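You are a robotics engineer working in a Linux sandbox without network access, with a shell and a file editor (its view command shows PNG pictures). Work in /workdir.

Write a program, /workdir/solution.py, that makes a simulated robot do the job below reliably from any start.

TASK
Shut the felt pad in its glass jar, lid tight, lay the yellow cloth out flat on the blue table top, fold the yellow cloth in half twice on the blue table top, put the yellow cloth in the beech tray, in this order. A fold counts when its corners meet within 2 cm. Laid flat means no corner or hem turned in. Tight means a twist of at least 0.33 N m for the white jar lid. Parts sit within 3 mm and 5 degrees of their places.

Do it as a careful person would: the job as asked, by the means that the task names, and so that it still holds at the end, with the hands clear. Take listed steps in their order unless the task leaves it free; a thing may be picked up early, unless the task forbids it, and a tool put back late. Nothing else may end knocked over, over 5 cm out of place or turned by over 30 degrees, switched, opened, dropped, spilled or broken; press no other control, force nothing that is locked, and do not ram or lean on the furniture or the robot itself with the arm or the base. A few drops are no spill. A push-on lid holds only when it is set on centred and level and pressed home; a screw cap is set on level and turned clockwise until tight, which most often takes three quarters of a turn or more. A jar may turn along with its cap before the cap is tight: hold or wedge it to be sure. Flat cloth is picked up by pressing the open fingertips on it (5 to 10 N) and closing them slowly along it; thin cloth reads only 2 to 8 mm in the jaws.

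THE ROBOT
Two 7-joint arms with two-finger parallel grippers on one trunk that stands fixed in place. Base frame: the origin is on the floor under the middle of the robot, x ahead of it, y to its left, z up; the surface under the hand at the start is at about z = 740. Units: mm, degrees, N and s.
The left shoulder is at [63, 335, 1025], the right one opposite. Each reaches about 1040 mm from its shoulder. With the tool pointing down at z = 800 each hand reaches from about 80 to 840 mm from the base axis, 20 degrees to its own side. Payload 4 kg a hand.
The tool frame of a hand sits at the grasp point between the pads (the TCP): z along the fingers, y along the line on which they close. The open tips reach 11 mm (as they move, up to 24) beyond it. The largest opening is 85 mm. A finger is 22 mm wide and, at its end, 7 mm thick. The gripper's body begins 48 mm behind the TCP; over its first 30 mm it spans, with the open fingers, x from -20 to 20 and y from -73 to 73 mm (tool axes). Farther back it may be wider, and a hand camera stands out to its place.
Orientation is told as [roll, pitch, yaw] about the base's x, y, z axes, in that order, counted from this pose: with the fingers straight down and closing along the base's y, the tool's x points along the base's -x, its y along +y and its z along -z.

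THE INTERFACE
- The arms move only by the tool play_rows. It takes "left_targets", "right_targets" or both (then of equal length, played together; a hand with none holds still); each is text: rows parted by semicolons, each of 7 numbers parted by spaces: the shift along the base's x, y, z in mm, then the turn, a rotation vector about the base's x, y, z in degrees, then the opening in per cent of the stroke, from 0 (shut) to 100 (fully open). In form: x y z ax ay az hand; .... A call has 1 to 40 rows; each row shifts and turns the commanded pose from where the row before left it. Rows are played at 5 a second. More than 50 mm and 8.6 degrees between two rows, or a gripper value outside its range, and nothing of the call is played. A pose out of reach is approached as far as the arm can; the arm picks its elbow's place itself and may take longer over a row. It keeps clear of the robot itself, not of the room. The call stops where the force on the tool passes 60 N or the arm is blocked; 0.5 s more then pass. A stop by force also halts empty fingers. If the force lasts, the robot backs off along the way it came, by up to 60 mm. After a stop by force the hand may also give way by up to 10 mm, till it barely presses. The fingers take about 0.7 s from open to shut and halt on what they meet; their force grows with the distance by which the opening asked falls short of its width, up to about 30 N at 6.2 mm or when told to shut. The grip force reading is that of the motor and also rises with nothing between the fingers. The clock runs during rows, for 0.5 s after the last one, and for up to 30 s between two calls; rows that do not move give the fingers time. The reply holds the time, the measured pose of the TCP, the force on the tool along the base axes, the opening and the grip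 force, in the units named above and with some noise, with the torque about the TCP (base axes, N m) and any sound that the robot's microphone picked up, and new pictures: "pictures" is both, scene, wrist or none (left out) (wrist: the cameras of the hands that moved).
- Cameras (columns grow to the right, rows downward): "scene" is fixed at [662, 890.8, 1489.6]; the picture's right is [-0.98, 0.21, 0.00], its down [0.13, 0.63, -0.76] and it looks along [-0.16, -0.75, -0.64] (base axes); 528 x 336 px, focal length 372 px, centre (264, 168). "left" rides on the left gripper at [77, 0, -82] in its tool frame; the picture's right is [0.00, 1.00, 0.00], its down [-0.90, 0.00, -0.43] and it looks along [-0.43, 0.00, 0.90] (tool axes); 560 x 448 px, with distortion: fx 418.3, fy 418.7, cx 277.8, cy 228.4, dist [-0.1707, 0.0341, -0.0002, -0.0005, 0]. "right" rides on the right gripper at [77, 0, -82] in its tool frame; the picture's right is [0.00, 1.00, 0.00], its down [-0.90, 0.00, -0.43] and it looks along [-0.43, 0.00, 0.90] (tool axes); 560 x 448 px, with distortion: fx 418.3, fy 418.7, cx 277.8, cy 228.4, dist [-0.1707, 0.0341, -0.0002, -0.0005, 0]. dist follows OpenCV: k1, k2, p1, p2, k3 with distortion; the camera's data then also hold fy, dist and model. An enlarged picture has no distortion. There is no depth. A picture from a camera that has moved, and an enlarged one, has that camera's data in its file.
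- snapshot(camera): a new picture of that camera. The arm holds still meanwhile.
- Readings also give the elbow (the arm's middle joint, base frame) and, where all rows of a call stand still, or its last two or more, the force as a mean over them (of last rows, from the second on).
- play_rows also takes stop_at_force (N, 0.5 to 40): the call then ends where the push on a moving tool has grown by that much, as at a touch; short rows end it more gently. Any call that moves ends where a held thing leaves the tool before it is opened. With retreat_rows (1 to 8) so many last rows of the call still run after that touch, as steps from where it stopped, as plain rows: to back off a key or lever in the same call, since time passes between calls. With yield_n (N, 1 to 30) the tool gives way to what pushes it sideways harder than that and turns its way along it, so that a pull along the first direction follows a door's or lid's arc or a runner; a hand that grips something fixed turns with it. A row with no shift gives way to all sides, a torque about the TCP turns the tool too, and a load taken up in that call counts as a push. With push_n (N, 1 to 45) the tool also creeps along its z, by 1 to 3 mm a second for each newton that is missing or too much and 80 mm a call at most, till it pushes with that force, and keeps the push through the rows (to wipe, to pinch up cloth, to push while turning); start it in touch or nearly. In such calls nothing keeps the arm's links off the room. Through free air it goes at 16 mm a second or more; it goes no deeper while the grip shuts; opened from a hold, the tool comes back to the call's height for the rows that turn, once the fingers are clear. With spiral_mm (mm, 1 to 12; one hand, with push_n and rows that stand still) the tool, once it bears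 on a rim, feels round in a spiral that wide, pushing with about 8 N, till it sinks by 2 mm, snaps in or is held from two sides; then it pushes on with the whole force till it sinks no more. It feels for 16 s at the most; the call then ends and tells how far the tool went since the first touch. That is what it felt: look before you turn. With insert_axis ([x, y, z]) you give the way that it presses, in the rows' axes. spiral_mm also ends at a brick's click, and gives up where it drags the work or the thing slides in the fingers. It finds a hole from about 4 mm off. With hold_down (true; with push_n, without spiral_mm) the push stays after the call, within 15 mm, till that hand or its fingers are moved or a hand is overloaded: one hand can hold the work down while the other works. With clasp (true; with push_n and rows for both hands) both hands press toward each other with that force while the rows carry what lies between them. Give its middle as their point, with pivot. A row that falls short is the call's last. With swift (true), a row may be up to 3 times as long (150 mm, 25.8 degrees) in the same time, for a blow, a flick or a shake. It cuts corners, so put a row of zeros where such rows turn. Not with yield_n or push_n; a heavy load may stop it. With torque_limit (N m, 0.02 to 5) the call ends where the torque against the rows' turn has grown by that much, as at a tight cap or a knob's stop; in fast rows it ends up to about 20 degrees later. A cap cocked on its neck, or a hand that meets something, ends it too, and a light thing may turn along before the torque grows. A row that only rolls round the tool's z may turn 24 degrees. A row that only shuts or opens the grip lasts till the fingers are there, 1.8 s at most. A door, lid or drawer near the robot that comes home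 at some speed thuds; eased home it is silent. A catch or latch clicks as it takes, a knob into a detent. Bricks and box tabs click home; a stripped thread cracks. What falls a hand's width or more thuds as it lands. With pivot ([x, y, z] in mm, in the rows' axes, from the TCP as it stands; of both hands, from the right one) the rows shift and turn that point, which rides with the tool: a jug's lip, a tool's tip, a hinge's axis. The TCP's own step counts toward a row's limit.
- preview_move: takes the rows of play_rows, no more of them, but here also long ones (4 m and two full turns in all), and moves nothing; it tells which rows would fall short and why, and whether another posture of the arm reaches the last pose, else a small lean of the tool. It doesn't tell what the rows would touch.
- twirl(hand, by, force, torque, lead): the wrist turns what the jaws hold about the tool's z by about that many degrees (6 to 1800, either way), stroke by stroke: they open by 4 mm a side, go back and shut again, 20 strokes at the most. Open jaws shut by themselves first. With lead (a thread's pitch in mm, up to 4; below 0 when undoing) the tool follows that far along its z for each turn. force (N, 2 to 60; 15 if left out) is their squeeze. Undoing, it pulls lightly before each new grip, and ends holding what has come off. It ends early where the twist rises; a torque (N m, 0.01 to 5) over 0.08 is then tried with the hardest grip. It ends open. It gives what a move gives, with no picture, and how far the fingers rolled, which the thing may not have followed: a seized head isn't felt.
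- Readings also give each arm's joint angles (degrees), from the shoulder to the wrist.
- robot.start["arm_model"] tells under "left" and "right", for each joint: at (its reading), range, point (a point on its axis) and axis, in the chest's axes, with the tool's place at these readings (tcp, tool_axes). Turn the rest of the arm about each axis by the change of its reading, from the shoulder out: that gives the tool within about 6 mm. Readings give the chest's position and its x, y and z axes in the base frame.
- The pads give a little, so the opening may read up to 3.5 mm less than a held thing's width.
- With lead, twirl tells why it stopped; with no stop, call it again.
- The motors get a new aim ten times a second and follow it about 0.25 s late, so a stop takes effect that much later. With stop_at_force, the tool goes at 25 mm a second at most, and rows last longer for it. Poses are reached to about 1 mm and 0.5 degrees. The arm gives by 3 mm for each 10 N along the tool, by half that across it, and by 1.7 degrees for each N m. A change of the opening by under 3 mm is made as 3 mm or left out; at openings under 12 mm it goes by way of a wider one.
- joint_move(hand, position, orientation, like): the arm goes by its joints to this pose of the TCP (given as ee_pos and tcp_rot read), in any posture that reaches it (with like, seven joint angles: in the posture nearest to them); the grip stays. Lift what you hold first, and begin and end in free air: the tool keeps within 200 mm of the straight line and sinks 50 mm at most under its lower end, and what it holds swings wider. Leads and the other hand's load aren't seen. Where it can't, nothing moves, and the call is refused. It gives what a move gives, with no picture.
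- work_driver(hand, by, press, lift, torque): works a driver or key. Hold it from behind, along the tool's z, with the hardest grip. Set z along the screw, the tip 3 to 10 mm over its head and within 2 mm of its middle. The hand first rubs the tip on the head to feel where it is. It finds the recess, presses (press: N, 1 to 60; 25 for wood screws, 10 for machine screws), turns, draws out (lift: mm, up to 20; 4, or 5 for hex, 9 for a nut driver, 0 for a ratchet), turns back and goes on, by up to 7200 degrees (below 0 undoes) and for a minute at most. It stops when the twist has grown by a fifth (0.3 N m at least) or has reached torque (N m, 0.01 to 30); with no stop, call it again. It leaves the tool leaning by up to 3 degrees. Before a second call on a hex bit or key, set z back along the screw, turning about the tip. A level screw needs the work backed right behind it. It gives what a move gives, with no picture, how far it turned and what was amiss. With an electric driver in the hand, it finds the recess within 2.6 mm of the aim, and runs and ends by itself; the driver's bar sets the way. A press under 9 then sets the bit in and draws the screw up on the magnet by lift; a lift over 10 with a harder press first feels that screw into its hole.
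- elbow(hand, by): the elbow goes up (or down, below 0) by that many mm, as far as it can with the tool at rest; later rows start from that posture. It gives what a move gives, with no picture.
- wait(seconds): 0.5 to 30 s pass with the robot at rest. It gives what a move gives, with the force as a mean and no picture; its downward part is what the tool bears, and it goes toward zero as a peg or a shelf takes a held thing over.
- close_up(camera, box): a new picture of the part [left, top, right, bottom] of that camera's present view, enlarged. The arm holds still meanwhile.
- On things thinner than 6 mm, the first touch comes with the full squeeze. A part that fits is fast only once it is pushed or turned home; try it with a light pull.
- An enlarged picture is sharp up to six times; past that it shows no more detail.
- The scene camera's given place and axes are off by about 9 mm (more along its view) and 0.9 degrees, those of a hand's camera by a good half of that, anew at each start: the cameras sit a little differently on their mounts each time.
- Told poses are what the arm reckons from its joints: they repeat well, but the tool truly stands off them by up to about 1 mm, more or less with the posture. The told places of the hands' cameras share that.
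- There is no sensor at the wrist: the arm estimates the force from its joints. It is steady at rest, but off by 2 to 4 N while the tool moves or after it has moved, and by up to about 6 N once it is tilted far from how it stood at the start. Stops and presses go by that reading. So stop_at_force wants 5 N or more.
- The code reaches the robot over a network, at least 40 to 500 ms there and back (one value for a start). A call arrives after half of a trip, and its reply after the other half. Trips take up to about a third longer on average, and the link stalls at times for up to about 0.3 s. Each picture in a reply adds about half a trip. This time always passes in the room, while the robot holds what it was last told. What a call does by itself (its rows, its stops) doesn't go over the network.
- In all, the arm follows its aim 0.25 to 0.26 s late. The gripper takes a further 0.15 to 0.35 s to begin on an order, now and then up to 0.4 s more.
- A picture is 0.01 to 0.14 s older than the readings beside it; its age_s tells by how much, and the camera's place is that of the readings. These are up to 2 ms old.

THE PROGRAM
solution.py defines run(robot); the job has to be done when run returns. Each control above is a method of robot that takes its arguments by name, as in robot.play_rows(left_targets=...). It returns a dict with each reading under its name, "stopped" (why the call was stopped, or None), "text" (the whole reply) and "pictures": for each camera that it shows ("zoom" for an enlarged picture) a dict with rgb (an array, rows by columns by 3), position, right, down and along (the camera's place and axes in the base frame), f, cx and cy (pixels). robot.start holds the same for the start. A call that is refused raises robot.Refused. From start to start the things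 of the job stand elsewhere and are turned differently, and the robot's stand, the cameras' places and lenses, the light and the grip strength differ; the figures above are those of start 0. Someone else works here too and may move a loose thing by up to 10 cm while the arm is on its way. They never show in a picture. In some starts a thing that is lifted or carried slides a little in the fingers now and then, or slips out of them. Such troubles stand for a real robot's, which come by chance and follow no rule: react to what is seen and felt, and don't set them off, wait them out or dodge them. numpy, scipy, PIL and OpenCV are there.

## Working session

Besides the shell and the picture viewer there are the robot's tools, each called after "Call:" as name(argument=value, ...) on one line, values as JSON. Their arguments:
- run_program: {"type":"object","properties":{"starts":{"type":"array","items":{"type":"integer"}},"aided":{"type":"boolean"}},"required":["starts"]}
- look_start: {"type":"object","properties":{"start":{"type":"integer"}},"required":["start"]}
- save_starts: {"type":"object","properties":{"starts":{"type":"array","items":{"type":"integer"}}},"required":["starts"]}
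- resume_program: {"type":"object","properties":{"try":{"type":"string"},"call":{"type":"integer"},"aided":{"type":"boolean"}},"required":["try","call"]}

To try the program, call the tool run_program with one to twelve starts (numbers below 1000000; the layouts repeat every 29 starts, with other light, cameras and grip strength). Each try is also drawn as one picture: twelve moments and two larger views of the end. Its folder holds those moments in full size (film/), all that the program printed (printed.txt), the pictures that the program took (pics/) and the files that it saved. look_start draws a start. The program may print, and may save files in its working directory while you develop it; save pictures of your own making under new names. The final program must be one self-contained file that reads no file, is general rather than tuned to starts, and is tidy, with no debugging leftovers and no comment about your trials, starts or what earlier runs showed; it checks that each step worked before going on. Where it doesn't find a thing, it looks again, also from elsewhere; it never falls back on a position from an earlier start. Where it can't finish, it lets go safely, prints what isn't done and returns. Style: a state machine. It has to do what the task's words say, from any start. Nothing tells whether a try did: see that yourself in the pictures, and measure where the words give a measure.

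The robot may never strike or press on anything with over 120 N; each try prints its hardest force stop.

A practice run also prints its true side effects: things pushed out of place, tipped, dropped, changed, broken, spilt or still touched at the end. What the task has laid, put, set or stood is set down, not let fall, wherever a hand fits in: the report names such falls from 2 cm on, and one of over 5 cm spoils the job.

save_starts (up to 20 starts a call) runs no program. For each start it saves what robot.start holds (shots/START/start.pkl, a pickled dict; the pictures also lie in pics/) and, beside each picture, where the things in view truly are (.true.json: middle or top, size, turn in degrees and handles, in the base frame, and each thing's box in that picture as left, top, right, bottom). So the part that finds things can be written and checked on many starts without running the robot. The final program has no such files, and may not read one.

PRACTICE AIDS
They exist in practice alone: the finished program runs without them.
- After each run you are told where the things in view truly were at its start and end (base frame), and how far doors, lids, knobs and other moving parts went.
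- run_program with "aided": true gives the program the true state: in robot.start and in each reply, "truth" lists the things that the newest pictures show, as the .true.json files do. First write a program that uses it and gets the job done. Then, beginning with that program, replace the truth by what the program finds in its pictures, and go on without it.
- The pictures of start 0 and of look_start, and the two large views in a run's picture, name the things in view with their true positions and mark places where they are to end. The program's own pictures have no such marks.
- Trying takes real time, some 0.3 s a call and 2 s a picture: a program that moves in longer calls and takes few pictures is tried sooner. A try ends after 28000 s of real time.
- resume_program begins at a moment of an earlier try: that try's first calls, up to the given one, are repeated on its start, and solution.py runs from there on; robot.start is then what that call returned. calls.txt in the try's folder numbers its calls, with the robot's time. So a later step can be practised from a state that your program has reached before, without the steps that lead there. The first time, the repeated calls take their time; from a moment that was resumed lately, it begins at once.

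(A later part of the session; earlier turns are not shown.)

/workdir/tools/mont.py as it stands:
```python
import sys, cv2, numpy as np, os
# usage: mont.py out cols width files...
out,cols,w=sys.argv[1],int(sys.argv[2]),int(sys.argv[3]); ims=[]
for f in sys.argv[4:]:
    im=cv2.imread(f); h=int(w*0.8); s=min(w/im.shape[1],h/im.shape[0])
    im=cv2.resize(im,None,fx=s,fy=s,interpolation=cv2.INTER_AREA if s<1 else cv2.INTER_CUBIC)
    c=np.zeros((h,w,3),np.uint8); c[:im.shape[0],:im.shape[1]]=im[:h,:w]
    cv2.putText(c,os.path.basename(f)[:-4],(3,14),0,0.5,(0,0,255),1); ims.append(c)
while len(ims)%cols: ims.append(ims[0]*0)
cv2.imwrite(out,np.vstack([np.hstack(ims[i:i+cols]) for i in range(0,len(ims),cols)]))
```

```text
truly, at the start (base frame, mm): glass jar middle [513.0, 202.0, 770.0], turned -173.0 degrees; felt pad middle [548.0, 94.0, 752.0], turned -114.0 degrees; white jar lid middle [616.0, 199.0, 747.0], turned -53.0 degrees; yellow cloth middle [709.0, -32.0, 762.0], its own corners [[690.0, -24.0, 741.0], [634.0, -136.0, 741.0], [815.0, -52.0, 742.0], [799.0, 54.0, 741.0]], 26% lying open; blue table top top [650.0, -140.0, 740.0], turned 90.0 degrees; cloth tray top [630.0, -443.0, 746.0], turned -77.0 degrees; beech tray middle [630.0, -443.0, 757.0], turned -77.0 degrees
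truly, at the end (base frame, mm): glass jar middle [513.0, 202.0, 770.0], turned -173.0 degrees; felt pad middle [548.0, 94.0, 752.0], turned -114.0 degrees; white jar lid middle [616.0, 199.0, 747.0], turned -53.0 degrees; yellow cloth middle [707.0, -35.0, 760.0], its own corners [[689.0, -25.0, 741.0], [638.0, -129.0, 754.0], [810.0, -55.0, 742.0], [799.0, 54.0, 741.0]], 26% lying open; blue table top top [650.0, -140.0, 740.0], turned 90.0 degrees; cloth tray top [630.0, -443.0, 746.0], turned -77.0 degrees; beech tray middle [630.0, -443.0, 757.0], turned -77.0 degrees
s far as the arm can: row 11 (row 11: joint 6, 7 at its end (1 is at the shoulder); short by 9.0 mm and 7.0 degrees)
[2] play_rows above (30 rows) real 5.3s clock 9.6 stopped=None
     r [652.1, -109.9, 850.9] [0.3, 0.1, 144.1] F[-1.7, 0.2, -0.4] M[-0.13, 0.1, 0.02] gap 40.4 g 0.2 q [21, 54, 1, 57, -1, 69, -56]
[3] play_rows near (2 rows) real 2.6s clock 10.6 stopped=None
     r [651.3, -112.1, 775.2] [0.3, 0.1, 144.2] F[0.7, 0.3, 0.9] M[-0.16, 0.44, -0.15] gap 40.4 g 0.2 q [20, 59, 0, 62, 1, 60, -56]
[4] play_rows touch (9 rows) real 4.8s clock 12.3 stopped=stopped in row 5 (right hand): the force on the tool changed by as much as was asked; the commanded pose now lies on the row's line, as far along as the tool got
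     r [651.5, -111.9, 766.9] [-0.1, 0.2, 144.2] F[0.6, -0.3, 2.3] M[-0.23, 0.3, 0.02] gap 40.4 g 0.5 q [20, 59, 0, 62, 0, 58, -56]
[5] play_rows close (10 rows) real 26.0s clock 20.9 stopped=None
     r [652.7, -111.2, 768.3] [-0.2, 0.4, 144.5] F[1.6, 1.2, 7.0] M[-0.4, 0.33, -0.16] gap 6.4 g 5.9 q [20, 59, 0, 62, 0, 58, -56]
[6] play_rows lift (26 rows) real 4.0s clock 22.4 stopped=stopped in row 4 (right hand): the held thing left the tool; the commanded pose is now the measured one
     r [650.4, -112.1, 838.2] [-0.1, -0.1, 144.5] F[1.6, -1.3, 1.1] M[-0.03, 0.37, 0.0] gap 0.0 g 25.8 q [20, 54, 0, 59, 0, 67, -56]
   CLOTH [[689.0, -25.0, 741.0], [638.0, -129.0, 754.0], [810.0, -55.0, 742.0], [799.0, 54.0, 741.0]] 0.26 806.0
[7] play_rows lay (31 rows) real 7.4s clock 29.3 stopped=None
     r [678.6, -251.7, 810.1] [-0.2, -0.1, 144.7] F[-1.5, 0.0, -1.1] M[-0.25, -0.08, -0.09] gap 0.0 g 25.9 q [7, 55, 1, 63, -1, 62, -42]
   CLOTH [[689.0, -25.0, 741.0], [638.0, -129.0, 754.0], [810.0, -55.0, 742.0], [799.0, 54.0, 741.0]] 0.26 806.0
[8] play_rows open (13 rows) real 4.8s clock 34.3 stopped=None
     r [620.3, -32.5, 1019.0] [0.1, 0.1, 179.7] F[-1.5, 0.4, -0.3] M[-0.29, -0.01, -0.17] gap 84.8 g 0.1 q [26, 50, -6, 34, 5, 96, -30]
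   CLOTH [[689.0, -25.0, 741.0], [638.0, -129.0, 754.0], [810.0, -55.0, 742.0], [799.0, 54.0, 741.0]] 0.26 806.0
[9] play_rows view (3 rows) real 1.8s clock 35.7 stopped=None
     r [618.4, -131.5, 1021.0] [0.0, 0.2, -179.6] F[-0.3, 0.4, 1.6] M[-0.23, 0.19, -0.18] gap 84.8 g 0.1 q [17, 42, -7, 50, 5, 88, -22]
   CLOTH [[689.0, -25.0, 741.0], [638.0, -129.0, 754.0], [810.0, -55.0, 742.0], [799.0, 54.0, 741.0]] 0.26 806.0
[10] close_up  real 0.7s clock None stopped=None
     | 1.77 times; it has an f, cx and cy of its own

start 7: the program ran to its end; ended at 36 s after 10 calls; force stops 0; side effects: none; picture: runs/005_start7/film.png
truly, at the start (base frame, mm): glass jar middle [381.0, 299.0, 770.0], turned 128.0 degrees; felt pad middle [298.0, 364.0, 752.0], turned 154.0 degrees; white jar lid middle [493.0, 299.0, 747.0], turned -155.0 degrees; yellow cloth middle [469.0, 27.0, 766.0], its own corners [[457.0, 13.0, 741.0], [423.0, -101.0, 741.0], [555.0, -61.0, 741.0], [531.0, 160.0, 741.0]], 27% lying open; blue table top top [500.0, -40.0, 740.0], turned 90.0 degrees; cloth tray top [421.0, -255.0, 746.0], turned -93.0 degrees; beech tray middle [421.0, -255.0, 757.0], turned -93.0 degrees
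truly, at the end (base frame, mm): glass jar middle [381.0, 299.0, 770.0], turned 128.0 degrees; felt pad middle [298.0, 364.0, 752.0], turned 154.0 degrees; white jar lid middle [493.0, 299.0, 747.0], turned -155.0 degrees; yellow cloth middle [432.0, -2.0, 755.0], its own corners [[425.0, -38.0, 741.0], [461.0, -200.0, 747.0], [427.0, -14.0, 741.0], [504.0, 228.0, 744.0]], 47% lying open; blue table top top [500.0, -40.0, 740.0], turned 90.0 degrees; cloth tray top [421.0, -255.0, 746.0], turned -93.0 degrees; beech tray middle [421.0, -255.0, 757.0], turned -93.0 degrees
 q [132, -63, 55, 96, 56, 117, 176]
     | left hand out of reach, approached as far as the arm can: row 9 (row 9: joint 6, 7 at its end (1 is at the shoulder); short by 4.0 mm and 4.0 degrees)
[2] play_rows above (28 rows) real 4.8s clock 9.0 stopped=None
     r [434.6, -74.0, 850.5] [-0.1, -0.2, 160.6] F[-1.1, -0.4, 1.3] M[0.16, -0.22, -0.03] gap 40.4 g 0.0 q [48, 34, 20, 102, -15, 47, -40]
[3] play_rows near (2 rows) real 3.0s clock 10.4 stopped=None
     r [433.3, -72.7, 774.7] [0.2, 0.1, 160.2] F[-0.6, -0.6, 2.4] M[0.19, -0.18, 0.13] gap 40.4 g 0.0 q [46, 42, 17, 105, -19, 36, -37]
[4] play_rows touch (9 rows) real 5.4s clock 12.2 stopped=stopped in row 5 (right hand): the force on the tool changed by as much as was asked; the commanded pose now lies on the row's line, as far along as the tool got
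     r [433.7, -72.5, 767.3] [0.0, 0.1, 160.2] F[-1.4, 0.1, 2.8] M[0.18, -0.13, 0.13] gap 40.4 g 0.0 q [46, 42, 16, 105, -19, 35, -37]
[5] play_rows close (10 rows) real 16.0s clock 16.7 stopped=None
     r [434.0, -72.0, 767.6] [-0.2, 0.1, 160.4] F[-1.1, 1.1, 8.1] M[0.13, -0.13, 0.1] gap 3.2 g 29.0 q [45, 42, 16, 105, -19, 35, -37]
[6] play_rows lift (23 rows) real 21.1s clock 22.3 stopped=None
     r [437.8, 177.2, 1196.4] [12.3, 16.0, -88.5] F[-1.4, -1.5, 0.9] M[0.19, -0.1, -0.05] gap 2.8 g 28.4 q [52, 34, -5, 36, 3, 91, 35]
   CLOTH [[419.0, 180.0, 898.0], [454.0, 187.0, 1166.0], [476.0, 139.0, 841.0], [401.0, 262.0, 741.0]] 0.14 1192.0
[7] play_rows lay (18 rows) real 17.3s clock 27.0 stopped=None
     r [439.2, -193.5, 809.9] [-0.1, 0.1, -89.9] F[-0.4, 0.6, 0.5] M[-0.03, 0.0, -0.04] gap 2.4 g 28.5 q [18, 33, -1, 113, 1, 34, 69]
   CLOTH [[425.0, -38.0, 741.0], [448.0, -193.0, 775.0], [427.0, -14.0, 741.0], [504.0, 228.0, 744.0]] 0.46 803.0
[8] play_rows open (20 rows) real 7.9s clock 33.1 stopped=None
     r [378.6, 27.8, 1021.2] [0.2, 0.0, 179.8] F[-1.7, -2.5, -0.8] M[0.53, -0.38, -0.06] gap 85.2 g 0.0 q [57, 25, 13, 80, -6, 76, -44]
   CLOTH [[425.0, -38.0, 741.0], [461.0, -200.0, 747.0], [427.0, -14.0, 741.0], [504.0, 228.0, 744.0]] 0.47 790.0
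[9] play_rows view (3 rows) real 2.6s clock 35.1 stopped=None
     r [379.5, -73.7, 1020.0] [-0.2, 0.0, 180.0] F[-0.3, 0.4, 0.1] M[-0.03, 0.1, -0.09] gap 85.2 g 0.1 q [50, 15, 14, 94, -4, 71, -34]
   CLOTH [[425.0, -38.0, 741.0], [461.0, -200.0, 747.0], [427.0, -14.0, 741.0], [504.0, 228.0, 744.0]] 0.47 790.0
[10] close_up  real 0.9s clock None stopped=None
     | 1.77 times; it has an f, cx and cy of its own

start 14: the program ran to its end; ended at 43 s after 10 calls; force stops 0; side effects: none; picture: runs/005_start14/film.png
truly, at the start (base frame, mm): glass jar middle [724.0, 261.0, 770.0], turned 117.0 degrees; felt pad middle [502.0, 148.0, 752.0], turned -169.0 degrees; white jar lid middle [620.0, 305.0, 747.0], turned 122.0 degrees; yellow cloth middle [693.0, 32.0, 761.0], its own corners [[663.0, 40.0, 741.0], [612.0, -66.0, 741.0], [771.0, 5.0, 741.0], [724.0, 128.0, 741.0]], 26% lying open; blue table top top [700.0, 10.0, 740.0], turned 90.0 degrees; cloth tray top [737.0, -285.0, 746.0], turned -83.0 degrees; beech tray middle [737.0, -285.0, 757.0], turned -83.0 degrees
truly, at the end (base frame, mm): glass jar middle [724.0, 261.0, 770.0], turned 117.0 degrees; felt pad middle [502.0, 148.0, 752.0], turned -169.0 degrees; white jar lid middle [620.0, 305.0, 747.0], turned 122.0 degrees; yellow cloth middle [686.0, 12.0, 753.0], its own corners [[640.0, 116.0, 774.0], [663.0, -174.0, 810.0], [581.0, 79.0, 750.0], [704.0, 175.0, 741.0]], 45% lying open; blue table top top [700.0, 10.0, 740.0], turned 90.0 degrees; cloth tray top [737.0, -285.0, 746.0], turned -83.0 degrees; beech tray middle [737.0, -285.0, 757.0], turned -83.0 degrees
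 0.0 q [129, -65, 56, 96, 58, 117, 175]
     | left hand out of reach, approached as far as the arm can: row 9 (row 9: joint 6, 7 at its end (1 is at the shoulder); short by 7.0 mm and 7.0 degrees)
[2] play_rows above (31 rows) real 7.7s clock 9.8 stopped=None
     r [631.4, -42.9, 850.2] [0.1, -0.2, 140.2] F[-2.9, 1.5, 0.2] M[-0.27, -0.38, -0.03] gap 40.5 g 0.1 q [33, 55, 17, 55, -15, 71, -58]
[3] play_rows near (2 rows) real 3.5s clock 11.2 stopped=None
     r [631.6, -42.4, 775.8] [0.1, -0.2, 140.4] F[-2.1, 1.8, -0.3] M[-0.26, -0.3, 0.02] gap 40.5 g 0.0 q [33, 60, 16, 59, -16, 63, -58]
[4] play_rows touch (9 rows) real 6.3s clock 13.3 stopped=stopped in row 5 (right hand): the force on the tool changed by as much as was asked; the commanded pose now lies on the row's line, as far along as the tool got
     r [631.2, -42.3, 766.7] [-0.5, -0.1, 140.5] F[-1.3, 0.8, 0.8] M[-0.13, -0.32, -0.05] gap 40.5 g 0.5 q [33, 60, 15, 60, -16, 61, -57]
[5] play_rows close (10 rows) real 34.5s clock 22.2 stopped=None
     r [632.4, -42.3, 768.2] [-0.4, 0.3, 140.5] F[-3.6, 1.6, 7.1] M[-0.26, -0.37, -0.07] gap 4.8 g 4.8 q [33, 61, 16, 60, -16, 61, -57]
[6] play_rows lift (26 rows) real 24.7s clock 28.7 stopped=None
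     r [660.9, 181.1, 1195.6] [34.5, 25.9, -82.2] F[-1.6, -0.6, 0.0] M[-0.02, -0.14, 0.06] gap 1.5 g 39.3 q [38, 42, -8, 33, 8, 64, 47]
   CLOTH [[625.0, 218.0, 858.0], [691.0, 194.0, 1161.0], [606.0, 125.0, 850.0], [704.0, 180.0, 742.0]] 0.16 1180.0
[7] play_rows lay (18 rows) real 17.4s clock 33.5 stopped=None
     r [663.1, -187.7, 810.1] [0.1, 0.1, -90.2] F[0.1, 0.4, 0.0] M[-0.05, 0.12, -0.01] gap 1.5 g 39.6 q [10, 55, -7, 64, 7, 62, 72]
   CLOTH [[640.0, 116.0, 774.0], [676.0, -187.0, 787.0], [582.0, 79.0, 750.0], [704.0, 175.0, 741.0]] 0.44 794.0
[8] play_rows open (20 rows) real 11.3s clock 39.7 stopped=None
     r [602.8, 31.8, 1020.4] [-1.3, 1.3, 179.8] F[-1.7, 0.6, 0.3] M[-0.1, -0.3, -0.03] gap 85.2 g 0.1 q [36, 52, 9, 30, -8, 97, -31]
   CLOTH [[640.0, 116.0, 774.0], [663.0, -174.0, 810.0], [581.0, 79.0, 750.0], [704.0, 175.0, 741.0]] 0.45 810.0
[9] play_rows view (3 rows) real 2.7s clock 41.8 stopped=None
     r [603.1, -67.9, 1019.7] [0.1, 0.1, -180.0] F[-1.8, 0.7, 0.4] M[-0.05, -0.2, -0.06] gap 85.2 g 0.1 q [29, 43, 9, 47, -6, 90, -22]
   CLOTH [[640.0, 116.0, 774.0], [663.0, -174.0, 810.0], [581.0, 79.0, 750.0], [704.0, 175.0, 741.0]] 0.45 810.0
[10] close_up  real 1.3s clock None stopped=None
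     | 1.77 times; it has an f, cx and cy of its own

start 19: the program ran to its end; ended at 32 s after 10 calls; force stops 0; side effects: none; picture: runs/005_start19/film.png
truly, at the start (base frame, mm): glass jar middle [512.0, 301.0, 770.0], turned -129.0 degrees; felt pad middle [362.0, 278.0, 752.0], turned -149.0 degrees; white jar lid middle [372.0, 354.0, 747.0], turned -73.0 degrees; yellow cloth middle [468.0, 33.0, 762.0], its own corners [[456.0, 57.0, 741.0], [386.0, -50.0, 741.0], [558.0, -9.0, 742.0], [563.0, 110.0, 741.0]], 21% lying open; blue table top top [500.0, -40.0, 740.0], turned 90.0 degrees; cloth tray top [480.0, -266.0, 746.0], turned -74.0 degrees; beech tray middle [480.0, -266.0, 757.0], turned -74.0 degrees
truly, at the end (base frame, mm): glass jar middle [512.0, 301.0, 770.0], turned -129.0 degrees; felt pad middle [362.0, 278.0, 752.0], turned -149.0 degrees; white jar lid middle [372.0, 354.0, 747.0], turned -73.0 degrees; yellow cloth middle [451.0, 184.0, 765.0], its own corners [[446.0, 140.0, 741.0], [388.0, 107.0, 770.0], [501.0, 190.0, 757.0], [383.0, 224.0, 741.0]], 19% lying open; blue table top top [500.0, -40.0, 740.0], turned 90.0 degrees; cloth tray top [480.0, -266.0, 746.0], turned -74.0 degrees; beech tray middle [480.0, -266.0, 757.0], turned -74.0 degrees; short maple divider middle [215.0, 642.0, 769.0], turned -90.0 degrees; short maple divider middle [215.0, 672.0, 769.0], turned -90.0 degrees; short maple divider middle [215.0, 702.0, 769.0], turned -90.0 degrees; short maple divider middle [215.0, 732.0, 769.0], turned -90.0 degrees; red wedge middle [369.0, 735.0, 752.0], turned -90.0 degrees; short maple divider middle [215.0, 762.0, 769.0], turned -90.0 degrees; slotted holder middle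 [215.0, 732.0, 750.0], turned -90.0 degrees; short maple divider middle [215.0, 792.0, 769.0], turned -90.0 degrees; short maple divider middle [215.0, 822.0, 769.0], turned -90.0 degrees
6s clock 11.6 stopped=None
     r [406.4, -30.1, 774.9] [0.1, 0.0, 135.2] F[0.8, 0.0, -1.7] M[0.1, -0.03, 0.0] gap 40.3 g 0.1 q [55, 42, 22, 104, -24, 38, -64]
[4] play_rows touch (9 rows) real 5.9s clock 13.3 stopped=stopped in row 5 (right hand): the force on the tool changed by as much as was asked; the commanded pose now lies on the row's line, as far along as the tool got
     r [406.8, -29.1, 766.6] [-0.1, 0.0, 135.2] F[1.2, 0.2, 0.5] M[-0.05, 0.0, -0.01] gap 40.3 g 0.4 q [55, 43, 21, 104, -25, 37, -64]
[5] play_rows close (10 rows) real 16.6s clock 17.5 stopped=None
     r [408.9, -26.8, 767.6] [-0.3, 0.0, 135.2] F[1.6, 0.8, 6.7] M[0.02, -0.06, 0.1] gap 2.2 g 40.8 q [55, 43, 21, 104, -25, 37, -64]
[6] play_rows lift (26 rows) real 23.9s clock 22.9 stopped=None
     r [432.3, 160.1, 1162.8] [7.3, 16.8, -102.3] F[0.0, 0.3, -0.3] M[0.0, -0.19, -0.03] gap 2.2 g 40.8 q [52, 30, -1, 47, 0, 84, 24]
     | right hand out of reach, approached as far as the arm can: row 22 (row 22: the arm would meet the other arm; short by 18.0 mm and 6.0 degrees)
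   CLOTH [[461.0, 140.0, 807.0], [405.0, 73.0, 1026.0], [461.0, 165.0, 1026.0], [389.0, 215.0, 836.0]] 0.11 1172.0
[7] play_rows lay (17 rows) real 3.9s clock 24.1 stopped=None
     r [432.2, 159.7, 1163.1] [7.3, 16.8, -102.3] F[0.1, 0.3, -0.1] M[-0.01, -0.17, -0.02] gap 2.2 g 41.1 q [52, 30, -1, 47, 0, 84, 24]
     | right hand out of reach, approached as far as the arm can: row 1 (row 1: the arm would meet the other arm; short by 16.0 mm and 3.0 degrees)
   CLOTH [[447.0, 139.0, 807.0], [396.0, 81.0, 1024.0], [458.0, 163.0, 1026.0], [389.0, 218.0, 837.0]] 0.11 1172.0
[8] play_rows open (18 rows) real 9.3s clock 27.8 stopped=None
     r [432.2, 159.8, 1252.0] [7.6, 16.7, -102.4] F[0.5, 0.4, -0.9] M[-0.07, -0.22, -0.01] gap 85.1 g 0.1 q [53, 43, 0, 4, 0, 114, 24]
     | right hand out of reach, approached as far as the arm can: row 7 (row 7: the arm is stretched; short by 11.0 mm and 0.0 degrees)
   CLOTH [[446.0, 140.0, 741.0], [388.0, 107.0, 770.0], [501.0, 190.0, 757.0], [383.0, 224.0, 741.0]] 0.19 827.0
[9] play_rows view (11 rows) real 3.1s clock 31.7 stopped=None
     r [378.5, -67.9, 1019.5] [-0.1, 0.3, -179.7] F[0.7, 0.9, -0.5] M[-0.13, -0.05, 0.18] gap 85.1 g 0.1 q [50, 16, 14, 94, -4, 71, -35]
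   CLOTH [[446.0, 140.0, 741.0], [388.0, 107.0, 770.0], [501.0, 190.0, 757.0], [383.0, 224.0, 741.0]] 0.19 827.0
[10] close_up  real 0.9s clock None stopped=None
     | 1.77 times; it has an f, cx and cy of its own

start 20: the program ran to its end; ended at 30 s after 10 calls; force stops 0; side effects: none; picture: runs/005_start20/film.png
truly, at the start (base frame, mm): glass jar middle [584.0, 212.0, 770.0], turned 70.0 degrees; felt pad middle [395.0, 94.0, 752.0], turned -66.0 degrees; white jar lid middle [436.0, 321.0, 747.0], turned 2.0 degrees; yellow cloth middle [572.0, 6.0, 762.0], its own corners [[545.0, 24.0, 741.0], [480.0, -81.0, 741.0], [653.0, -26.0, 742.0], [663.0, 129.0, 767.0]], 22% lying open; blue table top top [500.0, -40.0, 740.0], turned 90.0 degrees; cloth tray top [566.0, -330.0, 746.0], turned -93.0 degrees; beech tray middle [566.0, -330.0, 757.0], turned -93.0 degrees
truly, at the end (base frame, mm): glass jar middle [584.0, 212.0, 770.0], turned 70.0 degrees; felt pad middle [395.0, 94.0, 752.0], turned -66.0 degrees; white jar lid middle [436.0, 321.0, 747.0], turned 2.0 degrees; yellow cloth middle [569.0, 3.0, 759.0], its own corners [[542.0, 22.0, 741.0], [481.0, -82.0, 741.0], [655.0, -25.0, 743.0], [664.0, 128.0, 767.0]], 24% lying open; blue table top top [500.0, -40.0, 740.0], turned 90.0 degrees; cloth tray top [566.0, -330.0, 746.0], turned -93.0 degrees; beech tray middle [566.0, -330.0, 757.0], turned -93.0 degrees
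m can: row 10 (row 10: joint 6, 7 at its end (1 is at the shoulder); short by 10.0 mm and 7.0 degrees)
[2] play_rows above (32 rows) real 7.4s clock 9.8 stopped=None
     r [502.0, -59.7, 848.6] [-0.1, -0.1, 133.7] F[-0.7, -0.2, 0.6] M[-0.14, -0.18, 0.14] gap 40.0 g 0.1 q [46, 41, 24, 88, -19, 55, -62]
[3] play_rows near (2 rows) real 3.0s clock 10.8 stopped=None
     r [502.2, -60.8, 775.4] [0.0, -0.1, 133.7] F[-0.5, 1.2, 0.3] M[-0.35, -0.28, 0.06] gap 40.0 g 0.0 q [44, 47, 21, 92, -22, 45, -60]
[4] play_rows touch (9 rows) real 5.7s clock 12.4 stopped=stopped in row 5 (right hand): the force on the tool changed by as much as was asked; the commanded pose now lies on the row's line, as far along as the tool got
     r [502.5, -60.1, 767.1] [-0.5, -0.1, 133.7] F[2.0, 1.4, 1.6] M[-0.24, 0.16, 0.09] gap 40.0 g 0.0 q [44, 48, 21, 92, -23, 44, -59]
[5] play_rows close (10 rows) real 16.5s clock 16.0 stopped=None
     r [504.0, -59.7, 768.0] [-0.6, 0.0, 133.4] F[0.4, 2.3, 7.5] M[-0.57, -0.07, 0.08] gap 0.0 g 23.8 q [44, 48, 21, 92, -23, 44, -59]
[6] play_rows lift (27 rows) real 5.2s clock 17.1 stopped=stopped in row 4 (right hand): the held thing left the tool; the commanded pose is now the measured one
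     r [501.6, -60.9, 840.3] [-0.2, -0.1, 133.4] F[0.7, -0.8, 0.5] M[-0.05, 0.01, -0.12] gap 0.0 g 24.6 q [45, 41, 23, 89, -19, 53, -62]
   CLOTH [[542.0, 22.0, 741.0], [481.0, -82.0, 741.0], [655.0, -25.0, 743.0], [664.0, 128.0, 767.0]] 0.24 796.0
[7] play_rows lay (30 rows) real 8.2s clock 23.8 stopped=None
     r [542.3, -214.1, 809.8] [0.0, -0.3, 133.3] F[-2.6, 0.2, 1.0] M[-0.23, -0.33, 0.16] gap 0.0 g 24.4 q [27, 42, 22, 95, -20, 47, -43]
   CLOTH [[542.0, 22.0, 741.0], [481.0, -82.0, 741.0], [655.0, -25.0, 743.0], [664.0, 128.0, 767.0]] 0.24 796.0
[8] play_rows open (14 rows) real 4.7s clock 28.1 stopped=None
     r [481.3, 7.2, 1019.8] [0.2, 0.5, 179.9] F[0.0, 0.9, 0.5] M[-0.18, -0.15, 0.12] gap 85.1 g 0.2 q [46, 33, 14, 67, -7, 81, -34]
   CLOTH [[542.0, 22.0, 741.0], [481.0, -82.0, 741.0], [655.0, -25.0, 743.0], [664.0, 128.0, 767.0]] 0.24 796.0
[9] play_rows view (3 rows) real 1.9s clock 29.4 stopped=None
     r [481.9, -94.8, 1020.2] [-0.1, 0.0, -179.7] F[-0.2, 1.1, -0.8] M[-0.28, -0.09, 0.11] gap 85.1 g 0.1 q [38, 25, 14, 79, -6, 76, -23]
   CLOTH [[542.0, 22.0, 741.0], [481.0, -82.0, 741.0], [655.0, -25.0, 743.0], [664.0, 128.0, 767.0]] 0.24 796.0
[10] close_up  real 0.7s clock None stopped=None
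     | 1.77 times; it has an f, cx and cy of its own

start 21: the program ran to its end; ended at 37 s after 10 calls; force stops 0; side effects: none; picture: runs/005_start21/film.png
truly, at the start (base frame, mm): glass jar middle [657.0, 199.0, 770.0], turned -136.0 degrees; felt pad middle [553.0, 244.0, 752.0], turned 88.0 degrees; white jar lid middle [471.0, 296.0, 747.0], turned -38.0 degrees; yellow cloth middle [478.0, -6.0, 764.0], its own corners [[459.0, -1.0, 741.0], [409.0, -119.0, 741.0], [559.0, -28.0, 758.0], [570.0, 98.0, 741.0]], 21% lying open; blue table top top [500.0, -40.0, 740.0], turned 90.0 degrees; cloth tray top [511.0, -319.0, 746.0], turned -99.0 degrees; beech tray middle [511.0, -319.0, 757.0], turned -99.0 degrees
truly, at the end (base frame, mm): glass jar middle [657.0, 199.0, 770.0], turned -136.0 degrees; felt pad middle [553.0, 244.0, 752.0], turned 88.0 degrees; white jar lid middle [471.0, 296.0, 747.0], turned -38.0 degrees; yellow cloth middle [444.0, -17.0, 755.0], its own corners [[416.0, 81.0, 755.0], [453.0, -227.0, 780.0], [480.0, 25.0, 741.0], [432.0, 119.0, 741.0]], 37% lying open; blue table top top [500.0, -40.0, 740.0], turned 90.0 degrees; cloth tray top [511.0, -319.0, 746.0], turned -99.0 degrees; beech tray middle [511.0, -319.0, 757.0], turned -99.0 degrees
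p 85.2 g 0.0 q [-41, 66, -123, 95, 60, 118, 175]
     | left hand out of reach, approached as far as the arm can: row 10 (row 10: joint 6, 7 at its end (1 is at the shoulder); short by 9.0 mm and 7.0 degrees)
[2] play_rows above (30 rows) real 6.0s clock 9.2 stopped=None
     r [425.4, -94.1, 850.4] [0.0, -0.1, 148.5] F[-0.6, 0.8, 0.1] M[-0.1, -0.18, 0.33] gap 39.6 g 0.1 q [38, 31, 8, 105, -6, 44, -59]
[3] play_rows near (2 rows) real 3.1s clock 10.1 stopped=None
     r [425.0, -93.0, 774.6] [0.0, -0.1, 148.6] F[0.1, 1.0, 0.2] M[-0.24, -0.02, 0.23] gap 39.6 g 0.1 q [37, 39, 6, 108, -8, 33, -57]
[4] play_rows touch (9 rows) real 5.4s clock 11.8 stopped=stopped in row 5 (right hand): the force on the tool changed by as much as was asked; the commanded pose now lies on the row's line, as far along as the tool got
     r [425.1, -92.8, 765.8] [-0.4, -0.1, 148.7] F[-0.4, 0.0, 2.7] M[-0.08, 0.01, 0.23] gap 39.6 g 0.1 q [37, 40, 6, 109, -8, 31, -57]
[5] play_rows close (10 rows) real 34.0s clock 20.4 stopped=None
     r [425.8, -92.8, 767.4] [-0.3, 0.1, 148.7] F[0.2, 0.9, 7.0] M[-0.1, 0.07, 0.16] gap 6.8 g 5.1 q [37, 40, 6, 109, -8, 31, -57]
[6] play_rows lift (24 rows) real 21.7s clock 25.8 stopped=None
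     r [447.1, 143.1, 1198.0] [10.2, 12.2, -89.4] F[-0.1, 0.5, -1.5] M[-0.15, -0.04, 0.3] gap 2.0 g 39.4 q [45, 36, -18, 32, 13, 98, 34]
   CLOTH [[411.0, 174.0, 883.0], [458.0, 162.0, 1163.0], [455.0, 82.0, 840.0], [431.0, 139.0, 741.0]] 0.15 1192.0
[7] play_rows lay (18 rows) real 15.9s clock 30.0 stopped=None
     r [447.5, -226.3, 810.4] [0.1, 0.2, -90.2] F[-0.9, 1.6, 1.0] M[-0.07, -0.1, 0.18] gap 2.0 g 39.5 q [4, 34, -15, 113, 14, 35, 62]
   CLOTH [[416.0, 81.0, 755.0], [456.0, -216.0, 772.0], [480.0, 25.0, 741.0], [432.0, 119.0, 741.0]] 0.36 808.0
[8] play_rows open (20 rows) real 8.5s clock 35.7 stopped=None
     r [387.5, -5.8, 1019.6] [0.2, 0.3, 179.7] F[-0.9, 0.3, -0.5] M[0.12, -0.47, 0.09] gap 84.8 g 0.0 q [41, 22, -5, 84, 2, 74, -47]
   CLOTH [[416.0, 81.0, 755.0], [453.0, -227.0, 780.0], [480.0, 25.0, 741.0], [432.0, 119.0, 741.0]] 0.37 798.0
[9] play_rows view (3 rows) real 1.6s clock 37.0 stopped=None
     r [388.0, -106.8, 1019.9] [-0.4, -0.3, -179.6] F[-0.4, -0.4, -0.4] M[-0.01, 0.09, 0.24] gap 84.8 g 0.0 q [31, 14, -4, 95, 0, 71, -34]
   CLOTH [[416.0, 81.0, 755.0], [453.0, -227.0, 780.0], [480.0, 25.0, 741.0], [432.0, 119.0, 741.0]] 0.37 798.0
[10] close_up  real 0.6s clock None stopped=None
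     | 1.77 times; it has an f, cx and cy of its own

start 25: the program ran to its end; ended at 32 s after 10 calls; force stops 0; side effects: none; picture: runs/005_start25/film.png
truly, at the start (base frame, mm): glass jar middle [502.0, 249.0, 770.0], turned 66.0 degrees; felt pad middle [769.0, 145.0, 752.0], turned 118.0 degrees; white jar lid middle [513.0, 352.0, 747.0], turned 101.0 degrees; yellow cloth middle [663.0, 54.0, 765.0], its own corners [[645.0, 51.0, 741.0], [613.0, -58.0, 741.0], [743.0, 5.0, 741.0], [687.0, 207.0, 741.0]], 20% lying open; blue table top top [600.0, -40.0, 740.0], turned 90.0 degrees; cloth tray top [613.0, -296.0, 746.0], turned -124.0 degrees; beech tray middle [613.0, -296.0, 757.0], turned -124.0 degrees
truly, at the end (base frame, mm): glass jar middle [502.0, 249.0, 770.0], turned 66.0 degrees; felt pad middle [769.0, 145.0, 752.0], turned 118.0 degrees; white jar lid middle [513.0, 352.0, 747.0], turned 101.0 degrees; yellow cloth middle [658.0, 48.0, 760.0], its own corners [[639.0, 44.0, 741.0], [609.0, -73.0, 741.0], [740.0, -3.0, 741.0], [690.0, 207.0, 741.0]], 21% lying open; blue table top top [600.0, -40.0, 740.0], turned 90.0 degrees; cloth tray top [613.0, -296.0, 746.0], turned -124.0 degrees; beech tray middle [613.0, -296.0, 757.0], turned -124.0 degrees
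rm can: row 10 (row 10: joint 6, 7 at its end (1 is at the shoulder); short by 9.0 mm and 6.0 degrees)
[2] play_rows above (29 rows) real 5.4s clock 9.4 stopped=None
     r [623.8, -30.1, 849.9] [-0.1, -0.1, 156.1] F[-0.8, -1.3, 0.1] M[0.32, -0.04, 0.18] gap 40.0 g 0.0 q [36, 55, 20, 56, -18, 71, -42]
[3] play_rows near (2 rows) real 3.0s clock 10.7 stopped=None
     r [625.0, -31.1, 775.0] [-0.1, 0.0, 156.2] F[0.4, -3.2, 0.0] M[0.47, 0.32, 0.08] gap 40.0 g 0.1 q [36, 60, 19, 60, -19, 63, -41]
[4] play_rows touch (9 rows) real 5.5s clock 12.5 stopped=stopped in row 5 (right hand): the force on the tool changed by as much as was asked; the commanded pose now lies on the row's line, as far along as the tool got
     r [625.3, -30.4, 768.2] [-0.6, -0.1, 156.3] F[-1.3, -0.5, 2.4] M[0.13, -0.06, 0.22] gap 40.0 g 0.4 q [36, 61, 19, 60, -19, 61, -41]
[5] play_rows close (10 rows) real 17.1s clock 16.2 stopped=None
     r [626.6, -28.2, 769.2] [-0.3, 0.3, 156.2] F[-0.5, 0.2, 7.0] M[0.25, -0.2, -0.03] gap 0.0 g 32.9 q [36, 61, 19, 60, -19, 62, -41]
[6] play_rows lift (24 rows) real 5.8s clock 17.4 stopped=stopped in row 3 (right hand): the held thing left the tool; the commanded pose is now the measured one
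     r [624.8, -30.5, 822.3] [-0.1, 0.3, 156.1] F[-2.0, -0.4, 1.3] M[0.09, -0.23, 0.13] gap 0.0 g 33.1 q [36, 57, 20, 58, -17, 68, -42]
   CLOTH [[639.0, 44.0, 741.0], [609.0, -73.0, 741.0], [740.0, -3.0, 741.0], [690.0, 207.0, 741.0]] 0.21 801.0
[7] play_rows lay (31 rows) real 8.5s clock 24.5 stopped=None
     r [633.1, -165.1, 810.4] [0.0, -0.2, 156.3] F[-1.7, -0.1, 1.1] M[0.18, -0.32, 0.1] gap 0.0 g 33.1 q [25, 52, 18, 71, -16, 60, -29]
   CLOTH [[639.0, 44.0, 741.0], [609.0, -73.0, 741.0], [740.0, -3.0, 741.0], [690.0, 207.0, 741.0]] 0.21 801.0
[8] play_rows open (13 rows) real 4.9s clock 29.7 stopped=None
     r [574.1, 53.2, 1020.9] [-0.1, 0.2, -180.0] F[-0.6, -1.0, -0.6] M[0.25, -0.07, -0.03] gap 84.8 g 0.1 q [40, 51, 15, 31, -11, 98, -33]
   CLOTH [[639.0, 44.0, 741.0], [609.0, -73.0, 741.0], [740.0, -3.0, 741.0], [690.0, 207.0, 741.0]] 0.21 801.0
[9] play_rows view (3 rows) real 2.4s clock 31.2 stopped=None
     r [572.1, -45.7, 1019.4] [-0.3, 0.2, -179.9] F[-0.7, 0.0, -1.2] M[-0.12, -0.15, 0.09] gap 84.8 g 0.1 q [35, 40, 14, 54, -9, 87, -23]
   CLOTH [[639.0, 44.0, 741.0], [609.0, -73.0, 741.0], [740.0, -3.0, 741.0], [690.0, 207.0, 741.0]] 0.21 801.0
[10] close_up  real 0.9s clock None stopped=None
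     | 1.77 times; it has an f, cx and cy of its own

start 26: the program ran to its end; ended at 34 s after 10 calls; force stops 0; side effects: none; picture: runs/005_start26/film.png
truly, at the start (base frame, mm): glass jar middle [567.0, 163.0, 770.0], turned -117.0 degrees; felt pad middle [640.0, 313.0, 752.0], turned -115.0 degrees; white jar lid middle [479.0, 311.0, 747.0], turned -100.0 degrees; yellow cloth middle [695.0, 1.0, 762.0], its own corners [[678.0, 10.0, 741.0], [589.0, -85.0, 741.0], [787.0, -66.0, 741.0], [830.0, 84.0, 741.0]], 29% lying open; blue table top top [650.0, -90.0, 740.0], turned 90.0 degrees; cloth tray top [679.0, -391.0, 746.0], turned -110.0 degrees; beech tray middle [679.0, -391.0, 757.0], turned -110.0 degrees
truly, at the end (base frame, mm): glass jar middle [567.0, 163.0, 770.0], turned -117.0 degrees; felt pad middle [640.0, 313.0, 752.0], turned -115.0 degrees; white jar lid middle [479.0, 311.0, 747.0], turned -100.0 degrees; yellow cloth middle [676.0, -90.0, 754.0], its own corners [[738.0, 38.0, 752.0], [709.0, -202.0, 784.0], [656.0, -52.0, 762.0], [762.0, 78.0, 741.0]], 30% lying open; blue table top top [650.0, -90.0, 740.0], turned 90.0 degrees; cloth tray top [679.0, -391.0, 746.0], turned -110.0 degrees; beech tray middle [679.0, -391.0, 757.0], turned -110.0 degrees
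gap 85.1 g 0.1 q [-32, 66, -120, 90, 63, 117, 176]
     | left hand out of reach, approached as far as the arm can: row 10 (row 10: joint 6, 7 at its end (1 is at the shoulder); short by 7.0 mm and 5.0 degrees)
[2] play_rows above (32 rows) real 6.1s clock 9.6 stopped=None
     r [611.5, -65.7, 849.5] [0.2, 0.0, 129.1] F[-0.9, 1.0, 0.6] M[-0.23, -0.19, -0.12] gap 40.1 g 0.0 q [30, 51, 11, 64, -9, 66, -71]
[3] play_rows near (2 rows) real 2.6s clock 10.6 stopped=None
     r [612.4, -65.9, 775.5] [0.1, 0.0, 129.2] F[-0.6, -0.9, 0.4] M[-0.04, -0.2, -0.28] gap 40.1 g 0.0 q [30, 56, 10, 67, -10, 57, -70]
[4] play_rows touch (9 rows) real 5.4s clock 12.1 stopped=stopped in row 4 (right hand): the force on the tool changed by as much as was asked; the commanded pose now lies on the row's line, as far along as the tool got
     r [612.7, -65.5, 768.5] [-0.1, 0.0, 129.3] F[0.4, 0.4, 2.3] M[-0.25, 0.16, -0.18] gap 40.1 g 0.3 q [30, 57, 10, 68, -10, 56, -70]
[5] play_rows close (10 rows) real 21.0s clock 16.4 stopped=None
     r [614.0, -65.5, 769.9] [-0.6, 0.0, 129.0] F[1.1, -0.9, 7.0] M[0.0, 0.08, -0.26] gap 2.9 g 41.0 q [30, 57, 10, 68, -10, 56, -70]
[6] play_rows lift (28 rows) real 26.8s clock 22.7 stopped=None
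     r [662.2, 150.1, 1194.2] [33.7, 24.0, -82.8] F[2.6, 0.8, 2.6] M[-0.7, 0.54, -0.33] gap 2.5 g 40.6 q [33, 40, -18, 36, 15, 64, 46]
   CLOTH [[665.0, 223.0, 885.0], [697.0, 178.0, 1176.0], [729.0, 216.0, 1043.0], [636.0, 169.0, 802.0]] 0.1 1192.0
[7] play_rows lay (18 rows) real 18.8s clock 26.9 stopped=None
     r [664.8, -219.3, 810.6] [0.0, 0.0, -90.0] F[0.1, -0.3, 0.1] M[-0.19, 0.0, -0.13] gap 2.5 g 40.9 q [3, 55, -16, 65, 15, 62, 70]
   CLOTH [[738.0, 38.0, 752.0], [687.0, -205.0, 774.0], [656.0, -52.0, 763.0], [762.0, 78.0, 741.0]] 0.29 796.0
[8] play_rows open (20 rows) real 10.5s clock 32.5 stopped=None
     r [605.6, 0.5, 1019.0] [0.0, 0.0, 179.9] F[0.6, 0.7, 0.7] M[-0.3, -0.01, -0.26] gap 85.1 g 0.0 q [32, 51, 1, 33, -1, 97, -31]
   CLOTH [[738.0, 38.0, 752.0], [709.0, -202.0, 784.0], [656.0, -52.0, 762.0], [762.0, 78.0, 741.0]] 0.3 799.0
[9] play_rows view (3 rows) real 1.9s clock 33.8 stopped=None
     r [604.2, -99.2, 1020.0] [-0.3, 0.0, -179.8] F[-0.6, 0.9, 0.5] M[-0.13, -0.13, -0.2] gap 85.1 g 0.0 q [23, 41, 1, 51, -1, 88, -22]
   CLOTH [[738.0, 38.0, 752.0], [709.0, -202.0, 784.0], [656.0, -52.0, 762.0], [762.0, 78.0, 741.0]] 0.3 799.0
[10] close_up  real 0.7s clock None stopped=None
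     | 1.77 times; it has an f, cx and cy of its own

start 27: the program ran to its end; ended at 33 s after 10 calls; force stops 0; side effects: none; picture: runs/005_start27/film.png
truly, at the start (base frame, mm): glass jar middle [655.0, 200.0, 770.0], turned 64.0 degrees; felt pad middle [620.0, 292.0, 752.0], turned -49.0 degrees; white jar lid middle [491.0, 396.0, 747.0], turned -75.0 degrees; yellow cloth middle [616.0, -37.0, 759.0], its own corners [[603.0, -42.0, 741.0], [528.0, -121.0, 741.0], [728.0, -77.0, 741.0], [685.0, 60.0, 741.0]], 24% lying open; cloth tray top [626.0, -374.0, 746.0], turned -78.0 degrees; beech tray middle [626.0, -374.0, 757.0], turned -78.0 degrees
truly, at the end (base frame, mm): glass jar middle [655.0, 200.0, 770.0], turned 64.0 degrees; felt pad middle [620.0, 292.0, 752.0], turned -49.0 degrees; white jar lid middle [491.0, 396.0, 747.0], turned -75.0 degrees; yellow cloth middle [571.0, -93.0, 753.0], its own corners [[598.0, 67.0, 741.0], [641.0, -125.0, 742.0], [590.0, -128.0, 758.0], [492.0, 72.0, 757.0]], 33% lying open; blue table top top [600.0, -40.0, 740.0], turned 90.0 degrees; cloth tray top [626.0, -374.0, 746.0], turned -78.0 degrees; beech tray middle [626.0, -374.0, 757.0], turned -78.0 degrees
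q [-37, 66, -122, 92, 61, 117, 175]
     | left hand out of reach, approached as far as the arm can: row 10 (row 10: joint 6, 7 at its end (1 is at the shoulder); short by 9.0 mm and 6.0 degrees)
[2] play_rows above (32 rows) real 5.5s clock 9.7 stopped=None
     r [551.5, -99.2, 850.4] [0.2, -0.1, 133.6] F[0.9, -0.5, 1.6] M[0.1, 0.04, 0.07] gap 40.2 g 0.1 q [41, 44, 29, 82, -23, 60, -54]
[3] play_rows near (2 rows) real 2.9s clock 10.8 stopped=None
     r [549.2, -100.7, 774.9] [0.2, -0.1, 133.7] F[0.5, -0.2, 1.0] M[0.04, 0.03, -0.12] gap 40.2 g 0.2 q [40, 50, 26, 86, -26, 50, -51]
[4] play_rows touch (9 rows) real 5.0s clock 12.3 stopped=stopped in row 4 (right hand): the force on the tool changed by as much as was asked; the commanded pose now lies on the row's line, as far along as the tool got
     r [549.5, -100.2, 768.9] [0.0, -0.1, 133.7] F[1.1, -0.1, 3.1] M[0.01, 0.13, -0.17] gap 40.2 g 0.5 q [40, 51, 26, 86, -27, 49, -51]
[5] play_rows close (10 rows) real 11.9s clock 15.3 stopped=None
     r [551.0, -99.2, 768.9] [-0.2, -0.2, 133.9] F[0.4, 1.3, 7.0] M[0.03, -0.09, -0.14] gap 2.1 g 42.1 q [40, 51, 26, 86, -27, 49, -50]
[6] play_rows lift (27 rows) real 27.1s clock 21.3 stopped=None
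     r [585.1, 111.5, 1197.0] [20.5, 16.8, -87.2] F[0.0, 1.6, -0.3] M[-0.26, -0.13, -0.36] gap 2.1 g 41.8 q [40, 38, -1, 30, 0, 86, 50]
   CLOTH [[603.0, 70.0, 813.0], [641.0, 107.0, 1015.0], [608.0, 157.0, 1053.0], [558.0, 169.0, 834.0]] 0.11 1196.0
[7] play_rows lay (18 rows) real 19.2s clock 25.7 stopped=None
     r [585.8, -257.1, 810.3] [0.1, 0.1, -90.1] F[0.4, 0.0, 0.9] M[-0.05, 0.1, -0.16] gap 2.1 g 42.4 q [8, 44, 1, 87, -1, 49, 83]
   CLOTH [[598.0, 67.0, 741.0], [641.0, -125.0, 742.0], [592.0, -128.0, 760.0], [491.0, 72.0, 757.0]] 0.32 803.0
[8] play_rows open (20 rows) real 9.7s clock 31.1 stopped=None
     r [526.6, -37.8, 1018.8] [-0.1, -0.1, 179.6] F[0.6, -1.2, -0.5] M[0.12, 0.03, -0.15] gap 85.0 g 0.1 q [43, 35, 21, 64, -12, 83, -24]
   CLOTH [[598.0, 67.0, 741.0], [641.0, -125.0, 742.0], [590.0, -128.0, 758.0], [492.0, 72.0, 757.0]] 0.33 788.0
[9] play_rows view (3 rows) real 2.0s clock 32.5 stopped=None
     r [526.0, -137.0, 1020.1] [-0.2, -0.2, -179.9] F[-0.4, 0.7, -0.4] M[-0.08, -0.1, -0.05] gap 85.0 g 0.0 q [36, 29, 24, 75, -12, 79, -13]
   CLOTH [[598.0, 67.0, 741.0], [641.0, -125.0, 742.0], [590.0, -128.0, 758.0], [492.0, 72.0, 757.0]] 0.33 788.0
[10] close_up  real 0.6s clock None stopped=None
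     | 1.77 times; it has an f, cx and cy of its own
```

```bash
cd /workdir; fs=""; for s in 1 2 7 14 21 26 27; do f=$(ls runs/005_start$s/pics/*_right.png | tail -1); cp $f out/s${s}_r.png; fs="$fs out/s${s}_r.png"; done; cp runs/005_start7/pics/*zoom.png out/z7.png;  python3 tools/mont.py out/m.png 4 490 $fs out/z7.png
```

```text
(no output)
```

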